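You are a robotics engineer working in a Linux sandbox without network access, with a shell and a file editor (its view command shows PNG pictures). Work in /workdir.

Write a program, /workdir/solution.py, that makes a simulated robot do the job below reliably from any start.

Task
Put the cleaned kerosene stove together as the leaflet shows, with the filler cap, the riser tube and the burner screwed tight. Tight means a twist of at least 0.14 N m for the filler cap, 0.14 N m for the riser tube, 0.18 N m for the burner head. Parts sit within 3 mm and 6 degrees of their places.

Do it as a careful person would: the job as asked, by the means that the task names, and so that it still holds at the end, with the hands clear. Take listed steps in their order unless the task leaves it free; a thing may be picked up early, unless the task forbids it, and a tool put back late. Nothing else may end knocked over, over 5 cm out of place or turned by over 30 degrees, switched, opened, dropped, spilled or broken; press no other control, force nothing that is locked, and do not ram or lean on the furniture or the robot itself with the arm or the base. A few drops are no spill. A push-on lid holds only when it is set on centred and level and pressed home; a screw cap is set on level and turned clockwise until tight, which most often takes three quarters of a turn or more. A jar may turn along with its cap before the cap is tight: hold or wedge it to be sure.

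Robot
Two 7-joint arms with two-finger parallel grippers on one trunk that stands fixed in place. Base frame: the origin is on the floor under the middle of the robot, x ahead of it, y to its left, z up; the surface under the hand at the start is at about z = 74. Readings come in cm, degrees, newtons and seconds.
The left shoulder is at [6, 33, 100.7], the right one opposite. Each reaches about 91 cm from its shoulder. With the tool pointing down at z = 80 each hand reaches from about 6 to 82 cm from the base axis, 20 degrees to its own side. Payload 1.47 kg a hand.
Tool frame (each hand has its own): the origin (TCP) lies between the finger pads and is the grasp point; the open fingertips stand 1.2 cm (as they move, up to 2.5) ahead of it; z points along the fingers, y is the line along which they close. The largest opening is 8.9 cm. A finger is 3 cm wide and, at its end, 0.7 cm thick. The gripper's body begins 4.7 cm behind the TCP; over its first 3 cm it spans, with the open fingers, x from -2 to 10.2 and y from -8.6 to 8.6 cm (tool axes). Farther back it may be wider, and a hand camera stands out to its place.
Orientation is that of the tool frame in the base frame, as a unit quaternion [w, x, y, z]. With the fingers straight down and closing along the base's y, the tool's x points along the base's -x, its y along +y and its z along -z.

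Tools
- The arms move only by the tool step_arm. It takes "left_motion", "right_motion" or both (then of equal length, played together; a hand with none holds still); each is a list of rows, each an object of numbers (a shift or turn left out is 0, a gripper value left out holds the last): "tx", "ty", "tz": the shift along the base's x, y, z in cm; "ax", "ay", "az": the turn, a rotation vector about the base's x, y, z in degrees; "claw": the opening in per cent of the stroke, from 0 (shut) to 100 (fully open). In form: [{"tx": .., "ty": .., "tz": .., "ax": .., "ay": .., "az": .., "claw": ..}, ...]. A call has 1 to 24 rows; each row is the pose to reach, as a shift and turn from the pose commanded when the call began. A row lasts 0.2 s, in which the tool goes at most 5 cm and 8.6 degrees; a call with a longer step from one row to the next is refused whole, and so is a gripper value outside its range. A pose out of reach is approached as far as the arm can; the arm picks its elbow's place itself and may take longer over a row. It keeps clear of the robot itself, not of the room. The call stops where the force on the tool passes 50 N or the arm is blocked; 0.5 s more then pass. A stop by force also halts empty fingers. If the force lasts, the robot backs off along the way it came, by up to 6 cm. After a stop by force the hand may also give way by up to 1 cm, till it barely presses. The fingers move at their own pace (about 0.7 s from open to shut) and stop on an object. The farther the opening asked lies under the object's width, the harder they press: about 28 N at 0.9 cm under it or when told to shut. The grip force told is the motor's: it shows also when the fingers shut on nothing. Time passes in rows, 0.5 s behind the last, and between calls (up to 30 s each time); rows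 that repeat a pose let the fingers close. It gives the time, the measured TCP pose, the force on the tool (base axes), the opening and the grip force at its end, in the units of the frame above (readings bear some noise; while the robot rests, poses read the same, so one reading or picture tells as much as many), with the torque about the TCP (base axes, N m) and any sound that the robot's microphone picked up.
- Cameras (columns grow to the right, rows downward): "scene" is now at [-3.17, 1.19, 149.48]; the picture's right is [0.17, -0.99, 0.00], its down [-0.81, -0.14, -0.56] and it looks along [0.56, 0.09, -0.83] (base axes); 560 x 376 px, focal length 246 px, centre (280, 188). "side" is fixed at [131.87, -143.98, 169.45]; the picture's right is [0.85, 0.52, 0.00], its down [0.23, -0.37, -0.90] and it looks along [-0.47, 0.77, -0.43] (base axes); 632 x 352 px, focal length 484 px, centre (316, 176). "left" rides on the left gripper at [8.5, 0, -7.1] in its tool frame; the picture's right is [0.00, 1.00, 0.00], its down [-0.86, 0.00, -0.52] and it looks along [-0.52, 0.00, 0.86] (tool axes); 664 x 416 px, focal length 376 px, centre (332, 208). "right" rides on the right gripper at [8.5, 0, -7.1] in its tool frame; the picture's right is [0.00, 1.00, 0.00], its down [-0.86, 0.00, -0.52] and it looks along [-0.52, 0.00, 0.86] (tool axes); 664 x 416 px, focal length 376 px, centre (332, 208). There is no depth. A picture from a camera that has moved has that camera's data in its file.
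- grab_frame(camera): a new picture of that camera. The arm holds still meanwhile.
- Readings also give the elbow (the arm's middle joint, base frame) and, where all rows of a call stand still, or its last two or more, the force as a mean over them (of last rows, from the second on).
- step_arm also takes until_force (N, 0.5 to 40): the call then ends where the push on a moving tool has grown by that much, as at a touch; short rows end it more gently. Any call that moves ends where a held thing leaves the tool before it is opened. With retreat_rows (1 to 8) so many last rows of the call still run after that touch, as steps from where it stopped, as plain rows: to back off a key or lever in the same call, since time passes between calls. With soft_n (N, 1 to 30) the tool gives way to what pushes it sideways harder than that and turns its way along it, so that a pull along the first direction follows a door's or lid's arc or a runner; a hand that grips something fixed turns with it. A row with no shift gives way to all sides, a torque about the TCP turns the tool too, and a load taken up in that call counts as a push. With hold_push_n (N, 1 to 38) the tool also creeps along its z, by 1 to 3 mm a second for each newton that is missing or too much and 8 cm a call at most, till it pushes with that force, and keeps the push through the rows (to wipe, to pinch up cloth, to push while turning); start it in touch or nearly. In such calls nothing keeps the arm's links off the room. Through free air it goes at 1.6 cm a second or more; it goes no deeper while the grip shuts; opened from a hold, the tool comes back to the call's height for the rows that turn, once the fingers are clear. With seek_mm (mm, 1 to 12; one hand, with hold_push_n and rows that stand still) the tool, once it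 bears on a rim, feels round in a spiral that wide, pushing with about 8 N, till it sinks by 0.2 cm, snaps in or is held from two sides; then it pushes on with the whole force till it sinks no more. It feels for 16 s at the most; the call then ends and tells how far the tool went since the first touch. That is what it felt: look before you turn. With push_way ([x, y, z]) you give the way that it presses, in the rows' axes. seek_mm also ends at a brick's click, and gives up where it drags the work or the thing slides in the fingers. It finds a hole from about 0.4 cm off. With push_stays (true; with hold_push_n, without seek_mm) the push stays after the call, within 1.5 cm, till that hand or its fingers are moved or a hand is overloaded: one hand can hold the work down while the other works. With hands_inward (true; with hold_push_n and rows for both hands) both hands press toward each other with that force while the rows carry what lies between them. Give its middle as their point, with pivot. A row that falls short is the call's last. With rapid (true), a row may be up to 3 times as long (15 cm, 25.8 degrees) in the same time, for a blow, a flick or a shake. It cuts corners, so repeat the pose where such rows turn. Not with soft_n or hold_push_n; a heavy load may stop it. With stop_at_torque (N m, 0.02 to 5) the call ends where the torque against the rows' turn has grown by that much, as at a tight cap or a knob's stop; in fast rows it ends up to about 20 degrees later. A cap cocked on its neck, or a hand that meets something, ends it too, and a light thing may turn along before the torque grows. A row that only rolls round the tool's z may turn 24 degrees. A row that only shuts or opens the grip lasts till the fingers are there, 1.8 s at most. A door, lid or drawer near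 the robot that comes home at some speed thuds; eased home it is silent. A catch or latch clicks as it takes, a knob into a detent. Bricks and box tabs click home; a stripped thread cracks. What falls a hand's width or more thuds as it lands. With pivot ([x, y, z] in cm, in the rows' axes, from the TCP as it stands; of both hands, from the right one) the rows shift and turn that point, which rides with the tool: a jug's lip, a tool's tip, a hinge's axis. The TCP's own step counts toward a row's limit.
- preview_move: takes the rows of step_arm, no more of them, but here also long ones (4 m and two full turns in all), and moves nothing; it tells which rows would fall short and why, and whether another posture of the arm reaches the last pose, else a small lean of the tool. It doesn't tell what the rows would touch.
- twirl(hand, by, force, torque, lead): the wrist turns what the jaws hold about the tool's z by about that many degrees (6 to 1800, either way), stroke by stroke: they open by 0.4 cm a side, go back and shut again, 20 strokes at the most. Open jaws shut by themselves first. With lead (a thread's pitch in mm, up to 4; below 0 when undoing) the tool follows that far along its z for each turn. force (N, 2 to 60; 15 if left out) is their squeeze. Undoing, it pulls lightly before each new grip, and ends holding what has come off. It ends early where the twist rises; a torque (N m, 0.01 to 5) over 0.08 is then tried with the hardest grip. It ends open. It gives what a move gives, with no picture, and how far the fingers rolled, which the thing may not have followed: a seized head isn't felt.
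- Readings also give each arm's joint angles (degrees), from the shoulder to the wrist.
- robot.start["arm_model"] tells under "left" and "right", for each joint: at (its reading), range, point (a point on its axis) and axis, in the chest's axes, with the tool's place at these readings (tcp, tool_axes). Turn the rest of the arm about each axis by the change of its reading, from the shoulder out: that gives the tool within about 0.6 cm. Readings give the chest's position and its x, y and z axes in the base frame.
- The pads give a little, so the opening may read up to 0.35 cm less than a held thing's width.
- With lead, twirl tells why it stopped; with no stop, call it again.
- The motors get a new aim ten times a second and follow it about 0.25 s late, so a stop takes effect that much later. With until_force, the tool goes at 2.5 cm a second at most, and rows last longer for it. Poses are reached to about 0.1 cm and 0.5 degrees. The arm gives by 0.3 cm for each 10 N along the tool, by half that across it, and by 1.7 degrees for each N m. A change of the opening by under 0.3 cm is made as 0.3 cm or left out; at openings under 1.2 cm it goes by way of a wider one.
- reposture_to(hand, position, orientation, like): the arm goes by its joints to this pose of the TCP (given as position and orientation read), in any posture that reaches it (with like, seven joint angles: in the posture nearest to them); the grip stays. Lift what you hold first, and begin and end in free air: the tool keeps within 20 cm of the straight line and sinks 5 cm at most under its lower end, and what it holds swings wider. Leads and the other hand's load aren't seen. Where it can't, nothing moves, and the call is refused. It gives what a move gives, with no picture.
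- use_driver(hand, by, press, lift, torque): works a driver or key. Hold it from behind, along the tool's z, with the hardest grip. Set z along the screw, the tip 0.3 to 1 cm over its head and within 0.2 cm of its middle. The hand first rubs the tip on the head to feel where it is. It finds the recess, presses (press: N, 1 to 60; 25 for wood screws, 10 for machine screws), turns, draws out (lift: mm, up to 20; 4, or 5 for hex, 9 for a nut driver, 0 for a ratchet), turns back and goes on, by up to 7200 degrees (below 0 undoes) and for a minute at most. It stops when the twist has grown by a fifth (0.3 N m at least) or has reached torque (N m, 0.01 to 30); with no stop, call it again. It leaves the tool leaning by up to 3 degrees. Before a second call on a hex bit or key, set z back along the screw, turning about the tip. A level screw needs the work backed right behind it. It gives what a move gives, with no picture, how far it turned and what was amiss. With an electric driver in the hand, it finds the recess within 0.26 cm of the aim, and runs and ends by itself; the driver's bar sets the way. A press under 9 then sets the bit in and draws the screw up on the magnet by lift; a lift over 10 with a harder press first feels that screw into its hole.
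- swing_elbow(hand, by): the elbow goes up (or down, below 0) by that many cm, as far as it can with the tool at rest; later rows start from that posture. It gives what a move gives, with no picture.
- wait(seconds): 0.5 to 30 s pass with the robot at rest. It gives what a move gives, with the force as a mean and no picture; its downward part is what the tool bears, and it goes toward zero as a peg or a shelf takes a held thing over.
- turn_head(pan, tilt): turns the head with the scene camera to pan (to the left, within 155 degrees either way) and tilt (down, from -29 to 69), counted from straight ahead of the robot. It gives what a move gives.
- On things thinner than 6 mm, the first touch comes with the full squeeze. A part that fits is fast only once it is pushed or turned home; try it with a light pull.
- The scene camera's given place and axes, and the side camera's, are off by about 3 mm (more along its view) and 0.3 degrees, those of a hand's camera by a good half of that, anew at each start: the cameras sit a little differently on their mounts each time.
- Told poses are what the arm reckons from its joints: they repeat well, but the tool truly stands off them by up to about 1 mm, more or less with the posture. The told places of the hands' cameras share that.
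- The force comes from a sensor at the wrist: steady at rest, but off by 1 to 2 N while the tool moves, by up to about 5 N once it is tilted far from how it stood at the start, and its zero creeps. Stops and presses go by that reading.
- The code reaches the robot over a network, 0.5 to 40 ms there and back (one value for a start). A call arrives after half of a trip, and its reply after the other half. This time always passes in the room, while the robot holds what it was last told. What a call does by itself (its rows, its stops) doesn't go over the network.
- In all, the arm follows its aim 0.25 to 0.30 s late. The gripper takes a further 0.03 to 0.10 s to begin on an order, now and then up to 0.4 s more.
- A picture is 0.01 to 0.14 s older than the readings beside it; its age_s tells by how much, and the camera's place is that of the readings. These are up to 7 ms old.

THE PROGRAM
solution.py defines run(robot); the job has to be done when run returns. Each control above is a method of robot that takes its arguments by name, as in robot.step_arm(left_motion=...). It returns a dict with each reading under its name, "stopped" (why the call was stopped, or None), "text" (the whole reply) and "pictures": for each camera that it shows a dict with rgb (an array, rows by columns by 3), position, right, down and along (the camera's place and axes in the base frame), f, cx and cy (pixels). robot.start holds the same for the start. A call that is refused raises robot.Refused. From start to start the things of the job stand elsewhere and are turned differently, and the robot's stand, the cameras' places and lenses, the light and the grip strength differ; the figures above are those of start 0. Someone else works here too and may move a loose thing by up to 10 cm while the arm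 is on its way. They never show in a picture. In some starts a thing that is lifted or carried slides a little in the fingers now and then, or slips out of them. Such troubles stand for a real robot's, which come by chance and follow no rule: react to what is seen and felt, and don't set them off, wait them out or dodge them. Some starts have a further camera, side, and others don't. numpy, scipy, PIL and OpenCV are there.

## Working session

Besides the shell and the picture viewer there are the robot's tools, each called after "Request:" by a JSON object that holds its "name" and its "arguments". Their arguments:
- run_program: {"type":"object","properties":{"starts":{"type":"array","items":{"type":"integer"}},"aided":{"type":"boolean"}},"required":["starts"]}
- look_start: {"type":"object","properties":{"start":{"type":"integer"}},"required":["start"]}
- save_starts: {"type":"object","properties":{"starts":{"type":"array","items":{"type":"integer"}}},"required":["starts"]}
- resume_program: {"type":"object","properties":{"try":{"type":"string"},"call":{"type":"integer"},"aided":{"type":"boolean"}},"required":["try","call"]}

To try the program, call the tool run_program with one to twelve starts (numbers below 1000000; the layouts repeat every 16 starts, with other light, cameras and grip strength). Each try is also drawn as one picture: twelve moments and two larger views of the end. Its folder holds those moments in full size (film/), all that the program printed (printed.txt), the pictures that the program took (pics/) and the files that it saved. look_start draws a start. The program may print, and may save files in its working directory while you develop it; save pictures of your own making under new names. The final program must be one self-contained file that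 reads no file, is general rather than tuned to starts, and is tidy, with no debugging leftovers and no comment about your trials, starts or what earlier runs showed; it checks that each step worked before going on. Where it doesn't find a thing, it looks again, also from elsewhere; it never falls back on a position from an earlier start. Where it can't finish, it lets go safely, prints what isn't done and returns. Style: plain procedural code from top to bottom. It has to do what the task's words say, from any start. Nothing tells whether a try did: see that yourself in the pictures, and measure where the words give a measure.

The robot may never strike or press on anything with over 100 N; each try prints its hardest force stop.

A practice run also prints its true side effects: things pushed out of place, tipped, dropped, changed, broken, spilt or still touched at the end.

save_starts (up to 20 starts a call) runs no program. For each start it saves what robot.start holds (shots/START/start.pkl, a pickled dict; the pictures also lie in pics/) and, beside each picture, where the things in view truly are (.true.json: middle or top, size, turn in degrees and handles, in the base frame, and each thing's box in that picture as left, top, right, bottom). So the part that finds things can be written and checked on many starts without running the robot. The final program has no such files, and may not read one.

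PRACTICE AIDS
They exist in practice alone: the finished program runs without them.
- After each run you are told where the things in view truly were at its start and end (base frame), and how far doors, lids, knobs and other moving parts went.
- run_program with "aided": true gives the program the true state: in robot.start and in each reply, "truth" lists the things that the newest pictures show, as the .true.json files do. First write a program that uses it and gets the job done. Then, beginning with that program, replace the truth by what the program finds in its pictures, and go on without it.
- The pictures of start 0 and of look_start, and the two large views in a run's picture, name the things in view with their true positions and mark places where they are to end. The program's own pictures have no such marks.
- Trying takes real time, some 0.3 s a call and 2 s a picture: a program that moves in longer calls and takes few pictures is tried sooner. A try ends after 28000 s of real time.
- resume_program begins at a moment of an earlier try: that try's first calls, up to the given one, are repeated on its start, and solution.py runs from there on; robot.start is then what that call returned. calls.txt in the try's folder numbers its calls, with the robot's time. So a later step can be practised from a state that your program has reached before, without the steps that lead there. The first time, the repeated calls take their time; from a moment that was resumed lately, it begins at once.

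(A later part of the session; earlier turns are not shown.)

```bash
cd /workdir && cat src/55_survey.py src/57_fallen.py
```

```text
# ------------------------------------------------------------ finding things

STATIONS = {'right': [(44, -33, 90, 12), (34, -18, 0, 22), (44, 0, -80, 15), (55, -14, 140, 22)],
            'left': [(48, 42, -90, 12), (36, 26, 0, 22), (46, 8, 80, 15), (57, 30, -140, 22)]}
FAR_STATIONS = [(38, 64, -90, 28), (66, 62, -125, 32), (78, 30, -170, 32)]
SMALL = ('filler cap', 'spirit cup', 'burner head', 'riser tube', 'flame cap', 'flame ring', 'pump plunger')
TOP = np.mgrid[16:84:0.8, -56:62:0.8].reshape(2, -1).T
WIDE = np.mgrid[16:92:0.8, -84:84:0.8].reshape(2, -1).T
STAND = np.mgrid[4:16:0.8, -24:24:0.8].reshape(2, -1).T   # the robot's plate between its arms, which is level with the table
SURE, FOUND, LIKELY = 0.5, 0.35, 0.3   # merits of a sighting


def centre_of(name):
    return apply(POSES[name], middle(kind(name)))


def near(centre, radius):
    spots = np.mgrid[-radius:radius + 0.1:0.6, -radius:radius + 0.1:0.6].reshape(2, -1).T
    return spots[np.linalg.norm(spots, axis=1) <= radius] + centre[:2]


def vacant(name, spots):
    """The spots that no other thing is known to take up."""
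    others = [apply(T, POINTS[kind(thing)]) for thing, T in POSES.items() if thing != name]
    points = np.vstack([p[(p[:, 2] > TABLE + PLATE + 0.3) & (p[:, 2] < TABLE + 6)] for p in others])
    spots = spots[cKDTree(points[:, :2]).query(spots, distance_upper_bound=1)[0] > 0.7]
    return spots[cKDTree(STATE['clutter'][:, :2]).query(spots, distance_upper_bound=2)[0] > 1.5]


def find_clutter(views, least):
    """Points that fill the large, light things which are no part of the stove, such as the leaflet.

    Those that cover less than least cm2 are left out.
    """
    grid = np.mgrid[30:105:2, -70:70:2, TABLE + 0.5:TABLE + 29:2].transpose(1, 2, 3, 0)
    seen, empty = np.zeros((2, *grid.shape[:3]), bool)
    for view in views:
        maps = cues_at(view, 1, np.indices(view['fresh'].shape)[::-1])
        light = (maps[..., BRASS] > 0.5) | (maps[..., DARK] < np.median(maps[..., DARK][maps[..., PLAIN] > 0]) - 0.7)
        light = cv2.morphologyEx(np.float32(light), cv2.MORPH_CLOSE, np.ones((25, 25)))
        u = project(view, grid)[0]
        plain = cues_at(view, 1, np.moveaxis(u, -1, 0))[..., PLAIN] > 0
        seen |= plain
        empty |= plain & (sample(light, u) < 0.5)
    feet = grid[:, :, 0]
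    stove = cKDTree(np.vstack([apply(T, POINTS[kind(name)])[:, :2] for name, T in POSES.items()]))
    footprint = ndimage.binary_opening((seen & ~empty)[..., 0] & (stove.query(feet[..., :2])[0] > 3), np.ones((3, 3)))
    labels = ndimage.label(footprint)[0]
    footprint &= 4 * np.bincount(labels.ravel())[labels] >= least
    return np.r_[grid[footprint[..., None] & ~empty], NOTHING]


def overview(hand):
    """Pictures of the hand's half of the table from high above it, from other places each time."""
    engage(hand)
    aside = rot(Z, 130 * STATE['surveys']) @ X * 6 * (STATE['surveys'] > 0)
    views = []
    for (x, y, azimuth, slant), opening in zip(STATIONS[hand], (STROKE, 6.5, 4.0, STROKE)):
        go(hand, camera_pose(hand, aside + (x, y, TABLE), azimuth, slant, 45), opening)
        views.append(look(hand))
    return views


def record(name, T):
    """Takes T as a thing's pose. The parts that are on the tank go along with it."""
    if name == 'tank' and name in POSES:
        change = T @ np.linalg.inv(POSES[name])
        POSES.update({part: change @ POSES[part] for part in STATE['mounted']})
    POSES[name] = T


def find(name, views, spots):
    """Finds a thing near one of the spots. A doubtful sighting counts only till there is a better one."""
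    T, merit = candidates(name, views, spots)[0]
    if merit > LIKELY or name not in (*POSES, 'tank', 'rack'):
        record(name, T)
        note(name, merit)


def find_all(views):
    """Finds all that is not on the stove yet. The board, which is hard to tell from the table, is sought round the pan ring."""
    find('rack', views, TOP)
    if not ('tank' in POSES and find_stove(views)):
        find('tank', views, TOP)
    if not {'tank', 'rack'} <= POSES.keys():
        raise Trouble('the tank and the rack were not both found')
    if 'pan ring' not in STATE['taken']:
        find('pan ring', views, TOP)
        find('board', views, near(centre_of('pan ring'), 19))
        find('pan ring', views, near(centre_of('pan ring'), 2))
    POSES.update({leg: POSES['rack'] @ slot for leg, slot in zip(LEGS, RACK_SLOTS) if leg not in STATE['taken']})
    STATE['clutter'] = find_clutter(views, 160)
    for name in SMALL:
        if name not in STATE['mounted']:
            find(name, views, vacant(name, TOP))
    STATE['clutter'] = find_clutter(views, 36)


def survey():
    """Looks over the whole table with both hands and finds the things on it."""
    views = []
    for hand in HANDS:
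        views += overview(hand)
        if not STATE['surveys']:
            calibrate(hand, views[-4:])
    STATE['surveys'] += 1
    find_all(views)
    STATE['overview'] = [{**view, 'cues': {}} for view in views]


def among(name, views):
    """The views with all the things that may hide the named one."""
    but = (name, *PLATES, *(STATE[hand]['load'] for hand in HANDS))
    others = [(SHAPES[kind(thing)], T) for thing, T in POSES.items() if thing not in but]
    return [{**view, 'hiders': view['hiders'] + others} for view in views]


def viewpoints(hand, name):
    """Two tool poses from which the hand sees a thing from different sides, and their merit, which is -9 if there are none."""
    range_, slant = {'pan ring': (32, 30), 'leg': (30, 45), 'tank': (34, 25)}.get(kind(name), (22, 35))
    tree, poses, azimuth = surroundings(hand), {}, heading(tool(hand)[:3, 0])
    opening = gap(hand) if STATE[hand]['load'] else STROKE
    for aside in range(-180, 180, 30):
        for cost, (farther, flatter) in enumerate(((0, 0), (5, -10), (0, 15), (11, -20), (8, 20), (0, 30), (18, -25), (28, -25))):
            T = camera_pose(hand, centre_of(name), azimuth + aside, slant + flatter, range_ + farther)
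            merit = ease(hand, T, [opening], tree) if room_at(hand, T, opening, tree) > 2.2 else None
            if merit is not None:
                poses[aside] = (merit - cost / 8, T)
                break
    pairs = [(poses[a][0] + poses[b][0] - abs(a) / 1000 - abs(abs(a - b) - 90) / 100, a, b)
             for a in poses for b in poses if 0 < abs(a - b) <= 150]
    merit, *sides = max(pairs, default=[-9])
    return merit, [poses[aside][1] for aside in sides]


def look_at(name):
    """Two pictures of a thing from different sides, taken by the hand that is best placed."""
    plans = {hand: viewpoints(hand, name) for hand in HANDS}
    hand = max(HANDS, key=lambda hand: plans[hand][0] + 0.3 * (hand == STATE['engaged']))
    if not plans[hand][1]:
        raise Trouble('neither hand can look at the %s' % name)
    engage(hand)
    views = []
    for T in plans[hand][1]:
        go(hand, T, None if STATE[hand]['load'] else STROKE)
        views.append(look(hand))
    return views


def best_fit(shape, starts, views, spread, reach):
    """The best of the fits from several starting poses, of which the first is more likely than the others."""
    fits = [fit(shape, T, views, spread, reach) for T in starts]
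    return fits[np.argmax([support + 0.05 * (k == 0) for k, (_, support) in enumerate(fits)])]


def polish(name, T, views, steps, spread, reach=(4, 2.5, 2)):
    """Fits a part from T and from poses shifted by the steps either way, since thin walls have edges close together."""
    starts = [T] + [shift(side * step) @ T for step in steps for side in (1, -1)]
    return best_fit(SHAPES[kind(name)], starts, views, spread, reach)


def refit(name, T, views):
    """Fits a part that does not lie on the ground, allowing that it sits higher than was thought, or askew."""
    ups = [T @ shift(0, 0, up) for up in (0, 0.5, 1.1)]
    lean = min(10, 60 / np.ptp(SHAPES[kind(name)]['V'], axis=0).max())
    starts = ups + [ups[1] @ turn(rot(Z, a) @ X, lean) for a in range(0, 360, 90)]
    spread = [0.25, 0.25, 0.3, lean / 2, lean / 2, 0.01 if name in PROFILES else 3]
    return best_fit(SHAPES[kind(name)], starts, among(name, views), spread, (8, 4, 2.5, 2))


def propped(name):
    """Whether a part was last seen in the rack or on the stove."""
    return name in STATE['fallen'] or (abs(POSES[name][2, 2]) > 0.9 if name in LEGS else centre_of(name)[2] > TABLE + 6)


def sight(name):
    """Finds a loose part anew: where it was last seen, then round there, then on the whole table."""
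    for _ in range(4):
        if name in STATE['lost']:
            recover(name)
        views, before = look_at(name), centre_of(name)
        T, merit = refit(name, POSES[name], views) if propped(name) else candidates(kind(name), views, near(before, 1.8))[0]
        if merit < (LIKELY if propped(name) else SURE):
            T, merit = max(candidates(kind(name), views, vacant(name, near(before, 14)))[:1] + [(T, merit)], key=lambda f: f[1])
        if merit > LIKELY:
            POSES[name] = T
        if merit > LIKELY and abs(T[2, 2]) < 0.995:
            POSES[name] = polish(name, T, among(name, views), 0.3 * np.eye(3), [0.3] * 3 + [3] * 3)[0]
        if wrong_way_round(name, POSES[name], views):
            POSES[name] = reversed_cap(POSES[name])
        if name in STATE['fallen']:
            POSES[name] = settled(name, POSES[name])
        note(name, merit)
        moved = np.linalg.norm(centre_of(name) - before)
        if merit > LIKELY and moved < 0.5 or merit > 0.42 and moved < 3:
            return
        if merit <= LIKELY and name in STATE['taken']:
            STATE['fallen'].setdefault(name, ([POSES[name]], POSES[name]))
            STATE['lost'].add(name)
        elif merit <= LIKELY:
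            survey()
    raise Trouble('the %s was not found' % name)


def stove_shape(but=None):
    """One mesh of the tank and the parts that sit firmly on it, but for the named one."""
    firm = ['tank'] + [name for name in STATE['mounted'] if name in SMALL and name != but]
    return mesh(*[(apply(np.linalg.inv(POSES['tank']) @ POSES[name], V), F) for name in firm for V, F in SOLIDS[name]])


def find_stove(views, but=None):
    """Fits the stove, without the named part, to the views. Returns whether they show it there."""
    loose = [(SHAPES[kind(name)], POSES[name]) for name in STATE['mounted'] if name not in SMALL or name == but]
    level = frame(rot(Z, heading(POSES['tank'][:3, 0])), [*POSES['tank'][:2, 3], TABLE])
    T, support = best_fit(stove_shape(but), [level @ turn(Z, a) for a in (0, 6, -6, 12, -12)],
                          [{**view, 'hiders': view['hiders'] + loose} for view in views], [0.4, 0.4, 0.1, 0.05, 0.05, 3], (8, 4, 2.5, 2))
    if support > 0.25:
        record('tank', T)
    note('tank', support)
    return support > 0.25


def seek_stove():
    """Looks for the tank round where it was last seen."""
    for _ in range(2):
        views = look_at('tank')
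        T, merit = candidates('tank', views, near(centre_of('tank'), 13))[0]
        if merit > 0.2:
            record('tank', T)
        if find_stove(views):
            return
    raise Trouble('the tank was not found')
# -------------------------------------------------------------- fallen parts


def relief(name, ceiling=np.inf):
    """A function that gives, over any points, the height of the top of all known things but the named one, up to the ceiling."""
    def cells(points):
        return tuple(np.clip((points[..., k] + 100) / 0.6, 0, 399).astype(int) for k in (0, 1))

    points, heights = things(name), np.full((400, 400), TABLE)
    np.maximum.at(heights, cells(points), points[:, 2] * (points[:, 2] < ceiling))
    return lambda points: heights[cells(points)]


def changes(view, before):
    """The view with only those pixels fresh that differ from the earlier one by more than the exposure and a small shift do."""
    pixels = np.moveaxis(np.indices(view['fresh'].shape)[::-1], 0, -1)
    old = sample(before['rgb'], project(before, on_level(view, pixels, TABLE))[0])
    gain = np.median((view['rgb'] + 1) / (old + 1), (0, 1))
    new, old = np.log(view['rgb'] + 80), np.log(np.minimum(old * gain, 255) + 80)
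    old = min((sample(old, pixels + step) for step in np.mgrid[-4:5, -4:5].reshape(2, -1).T),
              key=lambda moved: np.minimum(np.abs(new[:250, :, 1] - moved[:250, :, 1]), 0.2).mean())
    beyond = np.maximum(new - cv2.dilate(old, np.ones((3, 3))), cv2.erode(old, np.ones((3, 3))) - new).max(2)
    return {**view, 'again': True, 'fresh': cv2.dilate(np.float32(cv2.blur(beyond, (3, 3)) > 0.04), np.ones((7, 7)))}


def look_again(before):
    """Takes a picture from the same place as an earlier one, to see what has changed."""
    engage(before['hand'])
    go(before['hand'], before['tool'], before['gap'])
    return changes(look(before['hand']), before)


def unexplained(name, view):
    """The view without the edges of all other known things."""
    fresh = np.ones_like(view['fresh'])
    for thing in POSES.keys() - {name}:
        front = [hider for hider in among(thing, [view])[0]['hiders'] if hider[1] is not POSES[name]]
        columns, rows = np.int32(outline({**view, 'hiders': front}, SHAPES[kind(thing)], POSES[thing], 1.5)[1] + 0.5).T
        fresh[rows, columns] = 0
    return {**view, 'fresh': view['fresh'] * cv2.erode(fresh, np.ones((5, 5))), 'cues': {}}


def climb(name, views, top, centres, rotations, rounds):
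    """Lets many poses of a thing's middle climb, each on its own, to likelier ones, and drops the worst round by round.

    They stay between the table and just over the relief top. Returns the poses that are left and differ, the best first.
    """
    chance, size = np.random.default_rng(0), np.ptp(SHAPES[name]['V'], axis=0).max()
    some = POINTS[name][::1 + len(POINTS[name]) // 60] - middle(name)
    for count, tries, width, blur in rounds:
        change = chance.normal(0, width, (count, tries, 6)) * np.repeat([0.5, 1.6 / size], 3)
        change[:, 0] = 0
        centres = (centres[:count, None] + change[..., :3]).reshape(-1, 3)
        rotations = np.repeat(rotations[:count], tries, 0) @ Rotation.from_rotvec(change[..., 3:].reshape(-1, 3)).as_matrix()
        points = some @ rotations.transpose(0, 2, 1)
        lowest, highest = ((floor - points[..., 2]).max(1) for floor in (TABLE - 0.3, top(points + centres[:, None]) + 3))
        centres[:, 2] = np.clip(centres[:, 2], lowest, highest)
        score = likeness(name, views, centres, rotations, blur, 1 + (blur > 2))
        best = np.argmax(score.reshape(count, tries), 1) + tries * np.arange(count)
        place = np.round(centres[best] / 6) @ [1, 100, 10000]
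        outdone = ((place == place[:, None]) & (score[best] > score[best, None])).sum(1)   # so that no one place fills all ranks
        best = best[np.argsort(0.02 * np.log1p(outdone) - score[best])]
        centres, rotations = centres[best], rotations[best]
    found, axes = [], [2] if name in PROFILES else [0, 2]
    for centre, R in zip(centres, rotations):
        T = frame(R, centre - R @ middle(name))
        if all(distance(T, P)[0] > 1 or max(angle(R[:, k], P[:3, k]) for k in axes) > 20 for P in found):
            found.append(T)
    return found


def tumbled(name, views, spots):
    """Likely poses of a part that lies where it was thought to, or near one of the spots, on or against things and turned in any way."""
    shape, chance, tops = kind(name), np.random.default_rng(), (relief(name), relief(name, TABLE + 9))
    blur = 3 if name in SMALL else 6
    centres, rotations, scores = [], [], []
    for R, top in zip(Rotation.random(600, random_state=chance).as_matrix(), cycle(tops)):
        there = np.c_[spots[chance.choice(len(spots), 400)], np.zeros(400)]
        points = (POINTS[shape][::1 + len(POINTS[shape]) // 100] - middle(shape)) @ R.T
        there[:, 2] = (top(points + there[:, None]) - points[:, 2]).max(1) - 0.2
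        centres, rotations = centres + [there], rotations + [np.broadcast_to(R, (400, 3, 3))]
        scores.append(likeness(shape, views, there, rotations[-1], blur, 2))
    order = np.argsort(-np.concatenate(scores))
    found = [POSES[name]]
    found += climb(shape, views, tops[0], np.vstack(centres)[order], np.vstack(rotations)[order],
                   [(2000, 15, 1.5, blur), (1000, 20, 1, 3), (500, 30, 0.7, 3), (250, 40, 0.5, 2), (120, 50, 0.35, 1)])
    if name in LEGS:
        ways = np.array([T @ shift(0, 0, 9.5) @ turn(X, flip) @ turn(Z, roll) @ shift(0, 0, slide - 9.5)
                         for T in found[:5] for flip in (0, 180) for roll in range(0, 360, 30) for slide in (-3, -1.5, 0, 1.5, 3)])
        found = climb(shape, views, tops[0], (ways @ [*middle(shape), 1])[:, :3], ways[:, :3, :3],
                      [(len(ways), 30, 0.7, 2), (len(ways) // 2, 40, 0.5, 2), (60, 100, 0.3, 1), (40, 100, 0.2, 1)])
    return found[:8]


def locate(name, views, spot, spots):
    """The likeliest pose of a part that fell over the spot, and its merit. It may lie at any of the spots, or propped up near by.

    Any straight edge looks much like a leg, so a leg must also show as a change in the pictures that were taken twice.
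    """
    shape, views, found = kind(name), [unexplained(name, view) for view in views], []
    telling = [view for view in views if 'again' in view or name not in LEGS]
    flat = [T for T, _ in candidates(shape, telling, spots)]
    for k, T in enumerate(flat + tumbled(name, views, near(spot, 14 if name in SMALL else 20))):
        if name.endswith('ring') and T[2, 2] < 0:
            T = T @ shift(2 * middle(shape)) @ turn(X, 180)
        T, support = fit(SHAPES[shape], T, among(name, views), [0.4] * 3 + [6] * 3, (6, 3, 2))
        like, told = (likeness(shape, some, apply(T, middle(shape))[None], T[None, :3, :3], 1)[0] for some in (views, telling))
        like = min(like, 1.5 * told)
        log('   guess', k < len(flat), apply(T, middle(shape)), T[:3, 2], round(support, 2), round(like, 2), round(told, 2))
        found.append((T, np.sqrt(support * max(like, 0)) + 0.03 * (k < len(flat))))
    return max(found, key=lambda f: f[1])


def track_down(name, views, spot, spots):
    """Locates a part and has a closer look bear that out; the new pictures join the views. Returns its pose and the merit."""
    for _ in range(3):
        T, merit = locate(name, views, spot, spots)
        if merit < 0.2 or np.linalg.norm(apply(T, middle(kind(name))) - centre_of(name)) < 1:
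            break
        POSES[name] = T
        views += look_at(name)
    return T, merit


def outskirts(hand):
    """Pictures of the table's end on the hand's side, to which a round part may roll."""
    engage(hand)
    views, side = [], 1 if hand == 'left' else -1
    for x, y, azimuth, slant in FAR_STATIONS:
        T = camera_pose(hand, (x, side * y, TABLE), side * azimuth, slant, 42)
        if room_at(hand, T, STROKE, surroundings(hand)) > 2.2:
            go(hand, T, STROKE)
            views.append(look(hand))
    return views


def recover(name):
    """Finds a part that has fallen: back where it was, on its seat, elsewhere amid the things, or far out on the table."""
    sources, left = STATE['fallen'][name]
    points = apply(left, POINTS[kind(name)])
    POSES[name] = shift(0, 0, min((relief(name)(points) - points[:, 2]).max(), 0)) @ left
    spot, views = centre_of(name), look_at(name)
    T, merit = max((refit(name, T, views) for T in (*sources, rest_on_seat(name))), key=lambda f: f[1])
    if merit < FOUND:
        views += [look_again(view) for view in STATE['overview']]
        T, merit = track_down(name, views, spot, np.r_[TOP, STAND])
    if merit < LIKELY:
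        T, merit = track_down(name, views + outskirts('right') + outskirts('left'), spot, WIDE)
    if merit < LIKELY:
        raise Trouble('the %s was not found' % name)
    POSES[name] = T
    STATE['lost'].remove(name)


def settled(name, T):
    """The pose of a part at rest on the ground, if it all but lies so; else T, raised a little if it dips into the ground."""
    spot, points = apply(T, middle(kind(name)))[:2], POINTS[kind(name)]
    for rest in rests(kind(name)):
        P = laid(name, spot, swing(T[:3, :3] @ rest[2], Z) @ T[:3, :3])
        if np.abs(apply(P, points) - apply(T, points)).max() < 0.45:
            return P
    return shift(0, 0, np.clip(laid(name, spot, T[:3, :3])[2, 3] - T[2, 3], 0, 0.3)) @ T


def reversed_cap(T):
    return T @ shift(0, 0, 1.45) @ turn(X, 180)


def wrong_way_round(name, T, views):
    """Whether the views show the hole of a fallen filler cap at its other end, which its outline does not tell."""
    def hole_shown(P):
        open_to = [view for view in views if angle(P[:3, 3] - view['T'][:3, 3], P[:3, 2]) < 78]
        return fit(SHAPES['filler hole'], P, open_to, [0.1] * 3 + [1] * 3, (4, 2, 2))[1] or 0.33

    return name == 'filler cap' and name in STATE['fallen'] and hole_shown(reversed_cap(T)) > hole_shown(T)
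```

```bash
cd /workdir && cat src/60_grasp.py src/65_nudge.py
```

```text
# ------------------------------------------------------------------ grasping

# Grips: the width, the height of the grip's middle, how far the fingertips reach beyond it,
# and by how much the tool may lean off the part's axis.
GRIPS = {'filler cap': [(2.86, 0.95, 0.5, (0,)), (2.86, 0.9, 0.3, (30, 45, 60, 75)), (2.86, 0.45, 0.15, (115, 130, 145))],
         'pump plunger': [(2.38, 6.45, 1.0, (0, 20, 40)), (2.38, 6.45, 0.25, (60, 75, 90, 115, 140))],
         'riser tube': [(2.64, 1.1, 0.65, (0,)), (2.64, 1.15, 0.4, (35, 65, 75, 90)), (2.64, 1.15, 0.1, (45, 55))],
         'spirit cup': [(5.38, 0.7, 0.45, (0,)), (5.38, 0.9, 0.3, (35, 50)), (5.38, 0.25, 0.15, (130, 145, 153))],
         'burner head': [(4.18, 4.15, 0.5, (0,)), (5.36, 3.35, 0.9, (20, 35, 50, 65, 90, 150)), (5.36, 3.1, 0.45, (115, 125, 135))],
         'flame ring': [(4.98, 1.1, 0.6, (0,)), (4.98, 1.2, 0.25, (20, 35, 50))],
         'flame cap': [(2.36, 1.75, 0.4, (0,)), (3.38, 1.1, 0.3, (30, 50, 65, 90, 125, 150))],
         'leg': [(0.48, 15.5, 1.9, (0, 20, 35)),
                 *((width, height, reach, leans) for height in (10, 6.5, 3, 13.5)
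                   for width, reach, leans in ((0.98, 0.1, (90,)), (0.98, -0.97, (55, 125)), (0.48, 0.3, (90,)), (0.48, -0.7, (55, 125))))],
         'pan ring': [(2.7, 0.55, 1.0, (0,)), (2.7, 0.55, 0.35, (0,))]}
PROBES = [(0, 0), (0, 0.08), (0, -0.08), (0.28, 0), (-0.28, 0), (0, 0.16), (0, -0.16), (0.28, 0.1), (-0.28, -0.1),
          (0.28, -0.1), (-0.28, 0.1), (0.55, 0), (-0.55, 0), (0, 0.25), (0, -0.25),
          (0.55, 0.1), (-0.55, -0.1), (0.55, -0.1), (-0.55, 0.1)]


def grasp(name, grip, lean, roll=0):
    """A tool pose in the part's frame: rolled about the part's axis and leaning off it about the jaws' line."""
    width, height, reach, _ = grip
    return (shift(0, 7.54 * (name == 'pan ring'), height) @ turn(Z, roll) @ turn(X, 180) @ turn(Y, lean)
            @ shift(0, 0, reach - fingertip(width)))


def grasps(name):
    """All grasps of a part as (awkwardness, tool pose, width), the easiest first.

    A grasp is awkward as far as it leans, or if it hides a leg's arm or the plunger's rod from the camera.
    A small part may also be taken by its ends, or with the edges of the fingers.
    """
    def hides(lean, roll):
        return name in LEGS and roll == 180 and abs(lean) < 45 or name == 'pump plunger' and 30 < lean < 70

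    found = []
    for grip in GRIPS[kind(name)]:
        rolls = (0, 180) if name == 'pan ring' else (0,) if name in PROFILES else (0, 180) if grip[0] < 0.6 else (90, 270)
        found += [(abs(lean) + 100 * hides(lean, roll), grasp(name, grip, lean, roll), grip[0])
                  for lean in sorted({side * lean for lean in grip[3] for side in (1, -1)}) for roll in rolls]
    if name in SMALL:
        length, (_, plain, width) = 2 * middle(name)[2], found[0]
        found += [(90, shift(0, 0, length / 2) @ turn(X, 90) @ shift(0, 0, 0.4 - fingertip(length)), length)]
        found += [(160, plain @ shift(aside, 0, 0), width) for aside in (0.9, -0.9)]
    return sorted(found, key=lambda f: f[0])


def alike(name, P):
    """The poses that differ from P only by a roll of a round part, and are worth trying."""
    if name not in PROFILES:
        return [P]
    level = frame(rot(Z, heading(P[:3, 2])) @ rot(Y, angle(P[:3, 2], Z)), P[:3, 3])
    return [level @ turn(Z, roll) for roll in range(0, 360, 15)]


def way_out(name, P):
    """The direction in which a part at P is lifted: along its axis if it stands, else as steeply as the things over it allow."""
    if P[2, 2] > 0.7:
        return P[:3, 2]
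    points, tree = apply(P, POINTS[kind(name)][::4])[:, None], cKDTree(things(name))

    def blows(way):
        return (tree.query(points + np.arange(1, 8, 0.3)[:, None] * way, distance_upper_bound=0.3)[0] < 0.3).sum()

    ways = [Z] + [rot(Z, a) @ rot(Y, slant) @ Z for slant in (25, 50, 70) for a in range(0, 360, 30) if blows(Z)]
    return min(ways, key=lambda way: blows(way) + angle(way, Z) / 5)


def can_lift(hand, T, way, width, tree):
    return (all(clearance(shift(length * way) @ T, width, tree.data) > least for length, least in ((2, 0), (4, 0.3), (6, 0.8), (9, 0.8)))
            and posture(hand, shift(8.7 * way) @ T) is not None)


def ways_to_hold(hand, name, P, out, G, width, tree, spares):
    """The ways in which the jaws can shut or open with the grasp G on a part at P, which is lifted toward out.

    They come as (ease, pose, opening), the best first.
    """
    for spare in spares:
        ways = [(ease(hand, Q @ G, (width + spare, width), tree), Q) for Q in alike(name, P)]
        ways = [(merit + 0.1 * spare, Q, width + spare) for merit, Q in ways
                if merit is not None and can_lift(hand, Q @ G, out, width, tree)]
        if ways:
            return sorted(ways, key=lambda way: -way[0])
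    return []


def workable(name, P, choices, trees, spares=(2.0, 1.4, 0.9, 0.6)):
    """Those of the choices (hand, number of the grasp) that work on a part at P, each with its ways."""
    every, out = grasps(name), way_out(name, P)
    found = {(hand, k): ways_to_hold(hand, name, P, out, *every[k][1:], trees[hand], spares) for hand, k in choices}
    return {choice: ways for choice, ways in found.items() if ways}


def sideways(name, G):
    """Whether the grasp G is one for a lying leg."""
    return name in LEGS and G[2, 2] > -0.7


def top_grasps(name, hand, goal, tree):
    """The numbers of the plain grasps at a leg's top with which the hand can put it at goal."""
    return [k for _, k in workable(name, goal, [(hand, k) for k in range(5)], {hand: tree}, [0.8])]


def endings(name, goal, choices, trees):
    """The options that put a part at goal. A leg that is held from the side, square and low, gets there by the other hand."""
    every = grasps(name)
    found = workable(name, goal, [(hand, k) for hand, k in choices if not sideways(name, every[k][1])], trees, [0.8])
    low = [(hand, k) for hand, k in choices if name in LEGS and abs(every[k][1][2, 2]) < 0.1 and every[k][1][2, 3] < 11]
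    for hand in HANDS if low else ():
        if top_grasps(name, hand, goal, trees[hand]):
            found.update({(giver, k): [(every[k][1][2, 3] / 30 - 0.8,)] for giver, k in low if giver != hand})
    return found


def best_plan(name, takes, puts):
    """The best of the options that serve both to take a part and to put it; its merit is -9 if there is none."""
    plans = [{'merit': -9}]
    for hand, k in sorted(takes.keys() & puts.keys()):
        (awkward, G, width), (merit, P, opening), ways = grasps(name)[k], takes[hand, k][0], puts[hand, k]
        plans.append({'merit': merit + ways[0][0] + 0.02 * min(len(ways), 5) - awkward / 300 - 0.3 * STATE['tried'][name, hand, k],
                      'hand': hand, 'number': k, 'pose': P, 'grasp': G, 'width': width, 'opening': opening})
    return max(plans, key=lambda plan: plan['merit'])


def free_spots(name, cloud):
    """A few spots with even ground and room for the part, amid the things that stand on the table."""
    corners = np.vstack([apply(POSES[thing], SHAPES[thing]['V'])[:, :2] for thing in ('tank', *PLATES)])
    spots = TOP[Delaunay(corners).find_simplex(TOP) >= 0][::3]
    size = 3 if name in LEGS else np.ptp(SHAPES[name]['V'], axis=0).max() / 2 + 0.5
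    rim = np.array([rot(Z, a) @ X * size for a in range(0, 360, 30)])
    even = np.ptp(ground(np.c_[spots, 0 * spots[:, 0]][:, None] + rim), axis=1) == 0
    room = cloud.query(spots)[0]
    merit = np.minimum(room, 10) - np.linalg.norm(spots - centre_of(name)[:2], axis=1) / 20
    chosen = []
    for i in np.argsort(-merit):
        if even[i] and room[i] > size + 0.5 and all(np.linalg.norm(spots[i] - spot) > 7 for spot in chosen):
            chosen.append(spots[i])
    return chosen[:5]


def places_to_lay(name):
    """Poses in which the part can be set down for a while, the most upright first."""
    points = things(name)
    cloud = cKDTree(points[points[:, 2] > TABLE + PLATE + 0.3, :2])
    spots = free_spots(name, cloud)
    steady = rests('leg')[:2] if name in LEGS else [rest for rest in rests(name) if rest[2, 2] > -0.6]
    places = [laid(name, spot, rot(Z, yaw) @ rest) for rest in steady for spot in spots
              for yaw in range(0, 360, 360 if rest[2, 2] > 0.99 else 45)]
    slots = [POSES['rack'] @ slot for leg, slot in zip(LEGS, RACK_SLOTS) if leg == name]
    return [P for P in places if cloud.query(apply(P, POINTS[kind(name)])[:, :2])[0].min() > 0.8] + slots


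def stopovers(name, places, takes, finals, trees):
    """Yields (merit, plan, place) for the places where the part can be laid and then be taken better, or is at least more upright."""
    for place in places:
        plan = best_plan(name, takes, workable(name, place, takes, trees, [0.8]))
        if plan['merit'] > -5:
            then = best_plan(name, workable(name, place, finals, trees, [1.4]), finals)
            if then['merit'] > -5 or place[2, 2] > POSES[name][2, 2] + 0.4:
                yield plan['merit'] + then['merit'] + place[2, 2], plan, place


def route(name, goal):
    """A plan that brings the part to goal, or else to a place where it is laid down and taken anew.

    Returns the plan and that place, or None for either. If the hand cannot get low enough, the place is just above the ground.
    """
    trees = {hand: surroundings(hand, name) for hand in HANDS}
    for most, good in ((0, 0.6), (180, -5)):
        choices = [(hand, k) for hand in HANDS for k, (awkward, _, _) in enumerate(grasps(name)) if awkward <= most]
        takes = workable(name, POSES[name], choices, trees)
        plan = best_plan(name, takes, endings(name, goal, takes, trees))
        if plan['merit'] > good:
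            return plan, None
    finals = endings(name, goal, choices, trees)
    for above in (0, 0.35):
        routes = list(islice(stopovers(name, [shift(0, 0, above) @ P for P in places_to_lay(name)], takes, finals, trees), 12))
        if routes:
            return max(routes, key=lambda way: way[0])[1:]
    return None, None


def take(name, plan):
    """Picks a part up, or takes it from the other hand, after a last look at it from just before the grasp."""
    hand, P, G, width = plan['hand'], plan['pose'], plan['grasp'], plan['width']
    go(hand, P @ G @ shift(0, 0, -5), min(plan['opening'] + 1, STROKE))
    view = look(hand)
    spread = [0.15, 0.15, 0.15, 0.7, 0.7, 0.01 if name in PROFILES else 1]
    T, support = polish(name, P, among(name, [view]), 0.25 * view['T'][:3, :2].T, spread, (7, 4, 2.5, 2))
    log('  last look', round(support, 2), T[:3, 3] - P[:3, 3], round(distance(T, P)[1], 1))
    if support < 0.2:
        raise Trouble('the %s is no longer where it was seen' % name)
    move(hand, T @ G @ shift(0, 0, -3.5), opening=plan['opening'])
    deeper = 0.3 * sideways(name, G)   # a lying leg is so flat that the fingertips must touch the ground
    move(hand, T @ G @ shift(0, 0, deeper), 1.0, until_force=4)
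    reached = distance(tool(hand), T @ G @ shift(0, 0, deeper / 2))[0] < 0.3
    if reached:
        set_gap(hand, max(width - 1.0, 0))
    log('took', name, reached, gap(hand), width, (np.linalg.inv(T @ G) @ tool(hand))[:3, 3])
    if not reached or abs(gap(hand) - width) > 0.4:
        set_gap(hand, plan['opening'])
        move(hand, T @ G @ shift(0, 0, -5))
        raise Trouble('the fingers missed the %s' % name)
    grip = np.linalg.inv(tool(hand)) @ T
    grip[1, 3] -= apply(grip @ G, [0, 0, 2])[1]
    STATE[hand].update({'load': name, 'grip': grip, 'held at': gap(hand)})
    STATE['taken'].add(name)
    if STATE[other(hand)]['load'] == name:
        let_go(other(hand))
    move(hand, shift(6 * way_out(name, T)) @ tool(hand))


def pinch(hand):
    """The middle of where the pads touch the load, in the tool's frame."""
    points = apply(STATE[hand]['grip'], POINTS[kind(STATE[hand]['load'])])
    pad = [1.5, 9, fingertip(gap(hand)) - 0.1]
    away = gap(hand) / 2 - np.abs(points[:, 1]) + np.maximum(np.c_[np.abs(points[:, :2]), points[:, 2]] - pad, 0).sum(1)
    return np.average(points, 0, np.exp((away.min() - away) / 0.1)) * [1, 0, 1]


def end_shown(view, points):
    """How clearly the picture shows an edge where the points end toward its top, and none short of that."""
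    pixels = project(view, points)[0]
    end = pixels[pixels[:, 1] < pixels[:, 1].min() + 1].mean(0)
    there, before = (edge_peaks(view, end + [[0, back]], np.array([[0, -1.0]]), reach)[1].max() for back, reach in ((0, 2.5), (13, 9)))
    return there - before


def in_hand(hand, view):
    """Measures how the load sits in the fingers, where it may have slid or swung. Returns the share of its edges that are seen.

    A fit that hides some of the edges counts for less, and one that meets the small end of a leg's foot for more.
    """
    name, grip, pads = STATE[hand]['load'], STATE[hand]['grip'], shift(pinch(hand))
    shape = SHAPES[kind(name)]
    seen = {**view, 'T': STATE[hand]['mount'], 'hiders': [(hider, np.eye(4)) for hider, _ in view['hiders'][:2]]}
    own = {**shape, 'V': apply(np.linalg.inv(pads) @ grip, shape['V']), 'N': shape['N'] @ grip[:3, :3].T}
    down, step = -view['tool'][2, :3] * [1, 0, 1], min(10, 50 / np.ptp(own['V'], axis=0).max())
    spread = [0.12, 0.05, 0.3, 1, 0.5, 1] if name in LEGS else [0.12, 0.05, 0.12, 4 if name == 'pan ring' else 1, 3, 1]
    usual, fits = max(len(outline(seen, own, pads)[0]), 150), []
    for k in sorted(range(-10, 11), key=abs):
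        for slide in np.arange(0, slack(name) + 0.1, 0.5):
            T, support = fit(own, shift(down * slide) @ pads @ turn(Y, step * k), [seen], spread, (8, 4, 2.5, 2))
            shown = min(len(outline(seen, own, T)[0]) / usual, 1)
            foot = end_shown(seen, apply(T, own['V'])) if name in LEGS else 0
            fits.append((support * np.sqrt(shown) + 0.13 * foot + 0.05 * (k == 0) + 0.015 * (k == slide == 0), support, T))
        _, support, T = max(fits, key=lambda f: f[0])
        if k >= 2 and support > 0.35:
            break
    log('in hand', round(support, 2), T[:3, 3] - pads[:3, 3], rotvec(T[:3, :3]))
    STATE[hand]['grip'] = T @ np.linalg.inv(pads) @ grip
    view['hiders'][2] = (shape, view['tool'] @ STATE[hand]['grip'])
    if wrong_way_round(name, STATE[hand]['grip'], [seen]):
        STATE[hand]['grip'] = reversed_cap(STATE[hand]['grip'])
        raise Trouble('the %s is the wrong way round' % name)
    return support


def carry_to(hand, P):
    """The tool pose that puts the load at P."""
    return P @ np.linalg.inv(STATE[hand]['grip'])


def ways_to_put(hand, goal):
    name, G = STATE[hand]['load'], np.linalg.inv(STATE[hand]['grip'])
    return [way[1] for way in ways_to_hold(hand, name, goal, way_out(name, goal), G, gap(hand) + 0.1, surroundings(hand), [0.7])]


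def let_go(hand):
    name = STATE[hand]['load']
    POSES[name], STATE[hand]['load'] = tool(hand) @ STATE[hand]['grip'], None
    set_gap(hand, gap(hand) + 0.9)
    move(hand, tool(hand) @ shift(0, 0, -5))


def hand_over(hand):
    """Holds a leg, which it has by the side, aslant in free air for the other hand to take by the top. Returns that hand."""
    name, taker, tree, meetings = STATE[hand]['load'], other(hand), cKDTree(things()), []
    _, G, width = grasps(name)[min(top_grasps(name, taker, seat(name), surroundings(taker)), default=0)]
    for x, y, z, yaw, roll in np.mgrid[38:55:8, -20:21:10, 86:101:7, 0:360:30, 0:360:90].reshape(5, -1).T:
        P = frame(rot(Z, yaw) @ rot(Y, 45) @ rot(Z, roll), (x, y, z)) @ shift(0, 0, -10)
        T = carry_to(hand, P)
        giving = ease(hand, T, [3], tree) if angle(T[:3, 2], -Z) < 60 and room_at(hand, T, 3, tree, True) > 2.2 else None
        if giving is not None:
            taking = ease(taker, P @ G, (width + 3, width), cKDTree(np.r_[tree.data, arm_points(hand, posture(hand, T), 3)]))
            if taking is not None:
                meetings.append((giving + taking - z / 200, T))
    if not meetings:
        raise Trouble('there is no room to hand the %s over' % name)
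    engage(hand)
    log('meeting', len(meetings), round(max(m[0] for m in meetings), 2))
    go(hand, max(meetings, key=lambda meeting: meeting[0])[1])
    in_hand(hand, look(hand))
    take(name, {'hand': taker, 'pose': tool(hand) @ STATE[hand]['grip'], 'grasp': G, 'width': width, 'opening': width + 2})
    return taker


def load_from(hand, goal):
    """Where the load is, in the goal's frame."""
    return (np.linalg.inv(goal) @ tool(hand) @ STATE[hand]['grip'])[:3, 3]


def lower(hand, goal, force, beyond):
    """Lowers the load along the goal's axis till it meets the force or is so far beyond. Returns its height above the goal."""
    move(hand, carry_to(hand, goal @ shift(0, 0, -beyond)), 0.4, until_force=force)
    log('  lowered', round(load_from(hand, goal)[2], 2))
    return load_from(hand, goal)[2]


def probe(hand, goal, entry):
    """Lowers a long part into its hole, trying a little aside as long as it meets the rim. Returns whether it went in.

    A part that meets no bottom has gone past the hole.
    """
    for dx, dy in PROBES:
        aside = goal @ shift(dx, dy, 0)
        move(hand, carry_to(hand, aside @ shift(0, 0, max(load_from(hand, goal)[2], entry) + 0.4)))
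        height = lower(hand, aside, 3, 1.2)
        if 0.6 < height < entry - 0.3:
            height = lower(hand, aside, 8, 1.2)
        if height < entry - 1:
            return -1 < height < entry - 2
    return False


def feel(hand, goal):
    """Lowers a round part onto its seat, feeling round for the way in if it meets the rim. Returns whether it went in."""
    beyond = 0.15 if STATE[hand]['load'] == 'pan ring' else 0.6
    move(hand, carry_to(hand, goal @ shift(0, 0, load_from(hand, goal)[2])))
    if lower(hand, goal, 7, beyond) > 0.22:
        play(hand, [row()] * 4, hold_push_n=9, seek_mm=4, push_way=(-goal[:3, 2]).tolist())
        log('seek', load_from(hand, goal))
    x, y, height = load_from(hand, goal)
    return height <= 0.22 or lower(hand, goal @ shift(x, y, 0), 7, beyond) <= 0.22


def insert(hand, goal, entry):
    """Brings the load straight down to the goal, which it begins to enter at the height entry, and lets go."""
    name = STATE[hand]['load']
    above = carry_to(hand, goal @ shift(0, 0, entry + slack(name) + 1))
    if np.linalg.norm(load_from(hand, goal)[:2]) > 2 or distance(tool(hand), above)[1] > 10:
        go(hand, above)
    if not (probe(hand, goal, entry) if entry > 2 else feel(hand, goal)):
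        move(hand, shift(goal[:3, 2] * (entry + 2)) @ tool(hand))
        raise Trouble('the %s did not go in' % name)
    let_go(hand)


def lay_down(hand, places):
    """Sets the load down gently at the first of the places that the hand can reach."""
    name = STATE[hand]['load']
    engage(hand)
    for place in places:
        for P in ways_to_put(hand, shift(0, 0, 0.35) @ place)[:1]:
            in_rack = name in LEGS and P[2, 2] > 0.9
            go(hand, carry_to(hand, shift(0, 0, 8 if in_rack else 4) @ P))
            in_hand(hand, look(hand))
            if in_rack:
                return insert(hand, place, 3)
            move(hand, carry_to(hand, shift(0, 0, -1.3) @ P), 0.4, until_force=3)
            return let_go(hand)
    raise Trouble('there is no place to lay the %s down' % name)
# ----------------------------------------------------- parts in a tight spot

SHUT = 0.2


def ways_into_the_open(name):
    """The level shifts that a part is free to make, each with a merit for the room that it gains and the middle that it nears."""
    points, others = apply(POSES[name], POINTS[kind(name)][::4]), things(name)
    tree = cKDTree(others[others[:, 2] > points[:, 2].min() + 0.4])

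    def room(way, most):
        return np.minimum(tree.query(points + way, distance_upper_bound=most)[0], most).mean()

    ways = [rot(Z, a) @ X * length for a in range(0, 360, 20) for length in (3, 6)]
    return [(room(way, 5) + room(way + 10 * Z, 12) - np.linalg.norm((centre_of(name) + way)[:2] - (45, 0)) / 3, way)
            for way in ways if all(room(way * share, 1) > room(0, 1) - 0.02 for share in np.linspace(0, 1, 8))]


def behind(points, target, R, way):
    """The tool pose, turned by R, from which the lowest edge of the shut fingers goes the way to the target and meets the points."""
    edge = np.r_[-np.clip(5 * R[2, :2], -1, 1) * (1.55, 0.8), fingertip(SHUT)]
    poses = [frame(R, target - R @ edge - back * unit(way)) for back in np.arange(0, 12, 0.4)]
    return next((T for P, T in zip(poses, poses[1:]) if clearance(P, SHUT, points) > 0), None)


def plan_push(name):
    """Chooses a hand, a tool pose behind a part, and a push from there that brings the part into the open."""
    chance, points, pushes = np.random.default_rng(), apply(POSES[name], POINTS[kind(name)]), []
    trees, crowd = {hand: surroundings(hand, name) for hand in HANDS}, cKDTree(things())
    for merit, way in ways_into_the_open(name):
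        for lean, azimuth, roll, up in chance.uniform(0, (60, 360, 360, 1), (80, 4)):
            target = (centre_of(name) + chance.choice(points)) / 2
            target[2] = max(points[:, 2].min(), TABLE) + 0.25 + up * np.ptp(points[:, 2]) / 3
            aside = np.linalg.norm(np.cross(target - centre_of(name), unit(way))[2])
            pushes.append((merit - lean / 20 - aside / 2, way, target, rot(Z, azimuth) @ rot(Y, 180 - lean) @ rot(Z, roll)))
    for _, way, target, R in sorted(pushes, key=lambda push: -push[0]):
        T = behind(points, target, R, way)
        for hand in HANDS if T is not None else ():
            if all(ease(hand, shift(share * way) @ T, [SHUT], trees[hand] if share else crowd) is not None for share in (0, 1, 0.5)):
                return hand, T, way
    raise Trouble('there is no way to take the %s' % name)


def nudge(name):
    """Pushes a part that cannot be taken where it lies into the open. It has to be looked for afterward."""
    hand, T, way = plan_push(name)
    log('push', hand, T[:3, 3], T[:3, 2], way)
    engage(hand)
    set_gap(hand, SHUT)
    go(hand, T @ shift(0, 0, -5))
    move(hand, shift(0, 0, -0.3) @ T, 1.0, until_force=3)
    start = tool(hand)
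    if distance(start, T)[0] < 0.6:
        move(hand, shift(way + 0.1 * Z) @ start, 0.5, until_force=3)
    STATE['fallen'][name] = [], shift(tool(hand)[:3, 3] - start[:3, 3]) @ POSES[name]
    STATE['lost'].add(name)
    move(hand, shift(-0.4 * unit(way)) @ tool(hand) @ shift(0, 0, -5))
```

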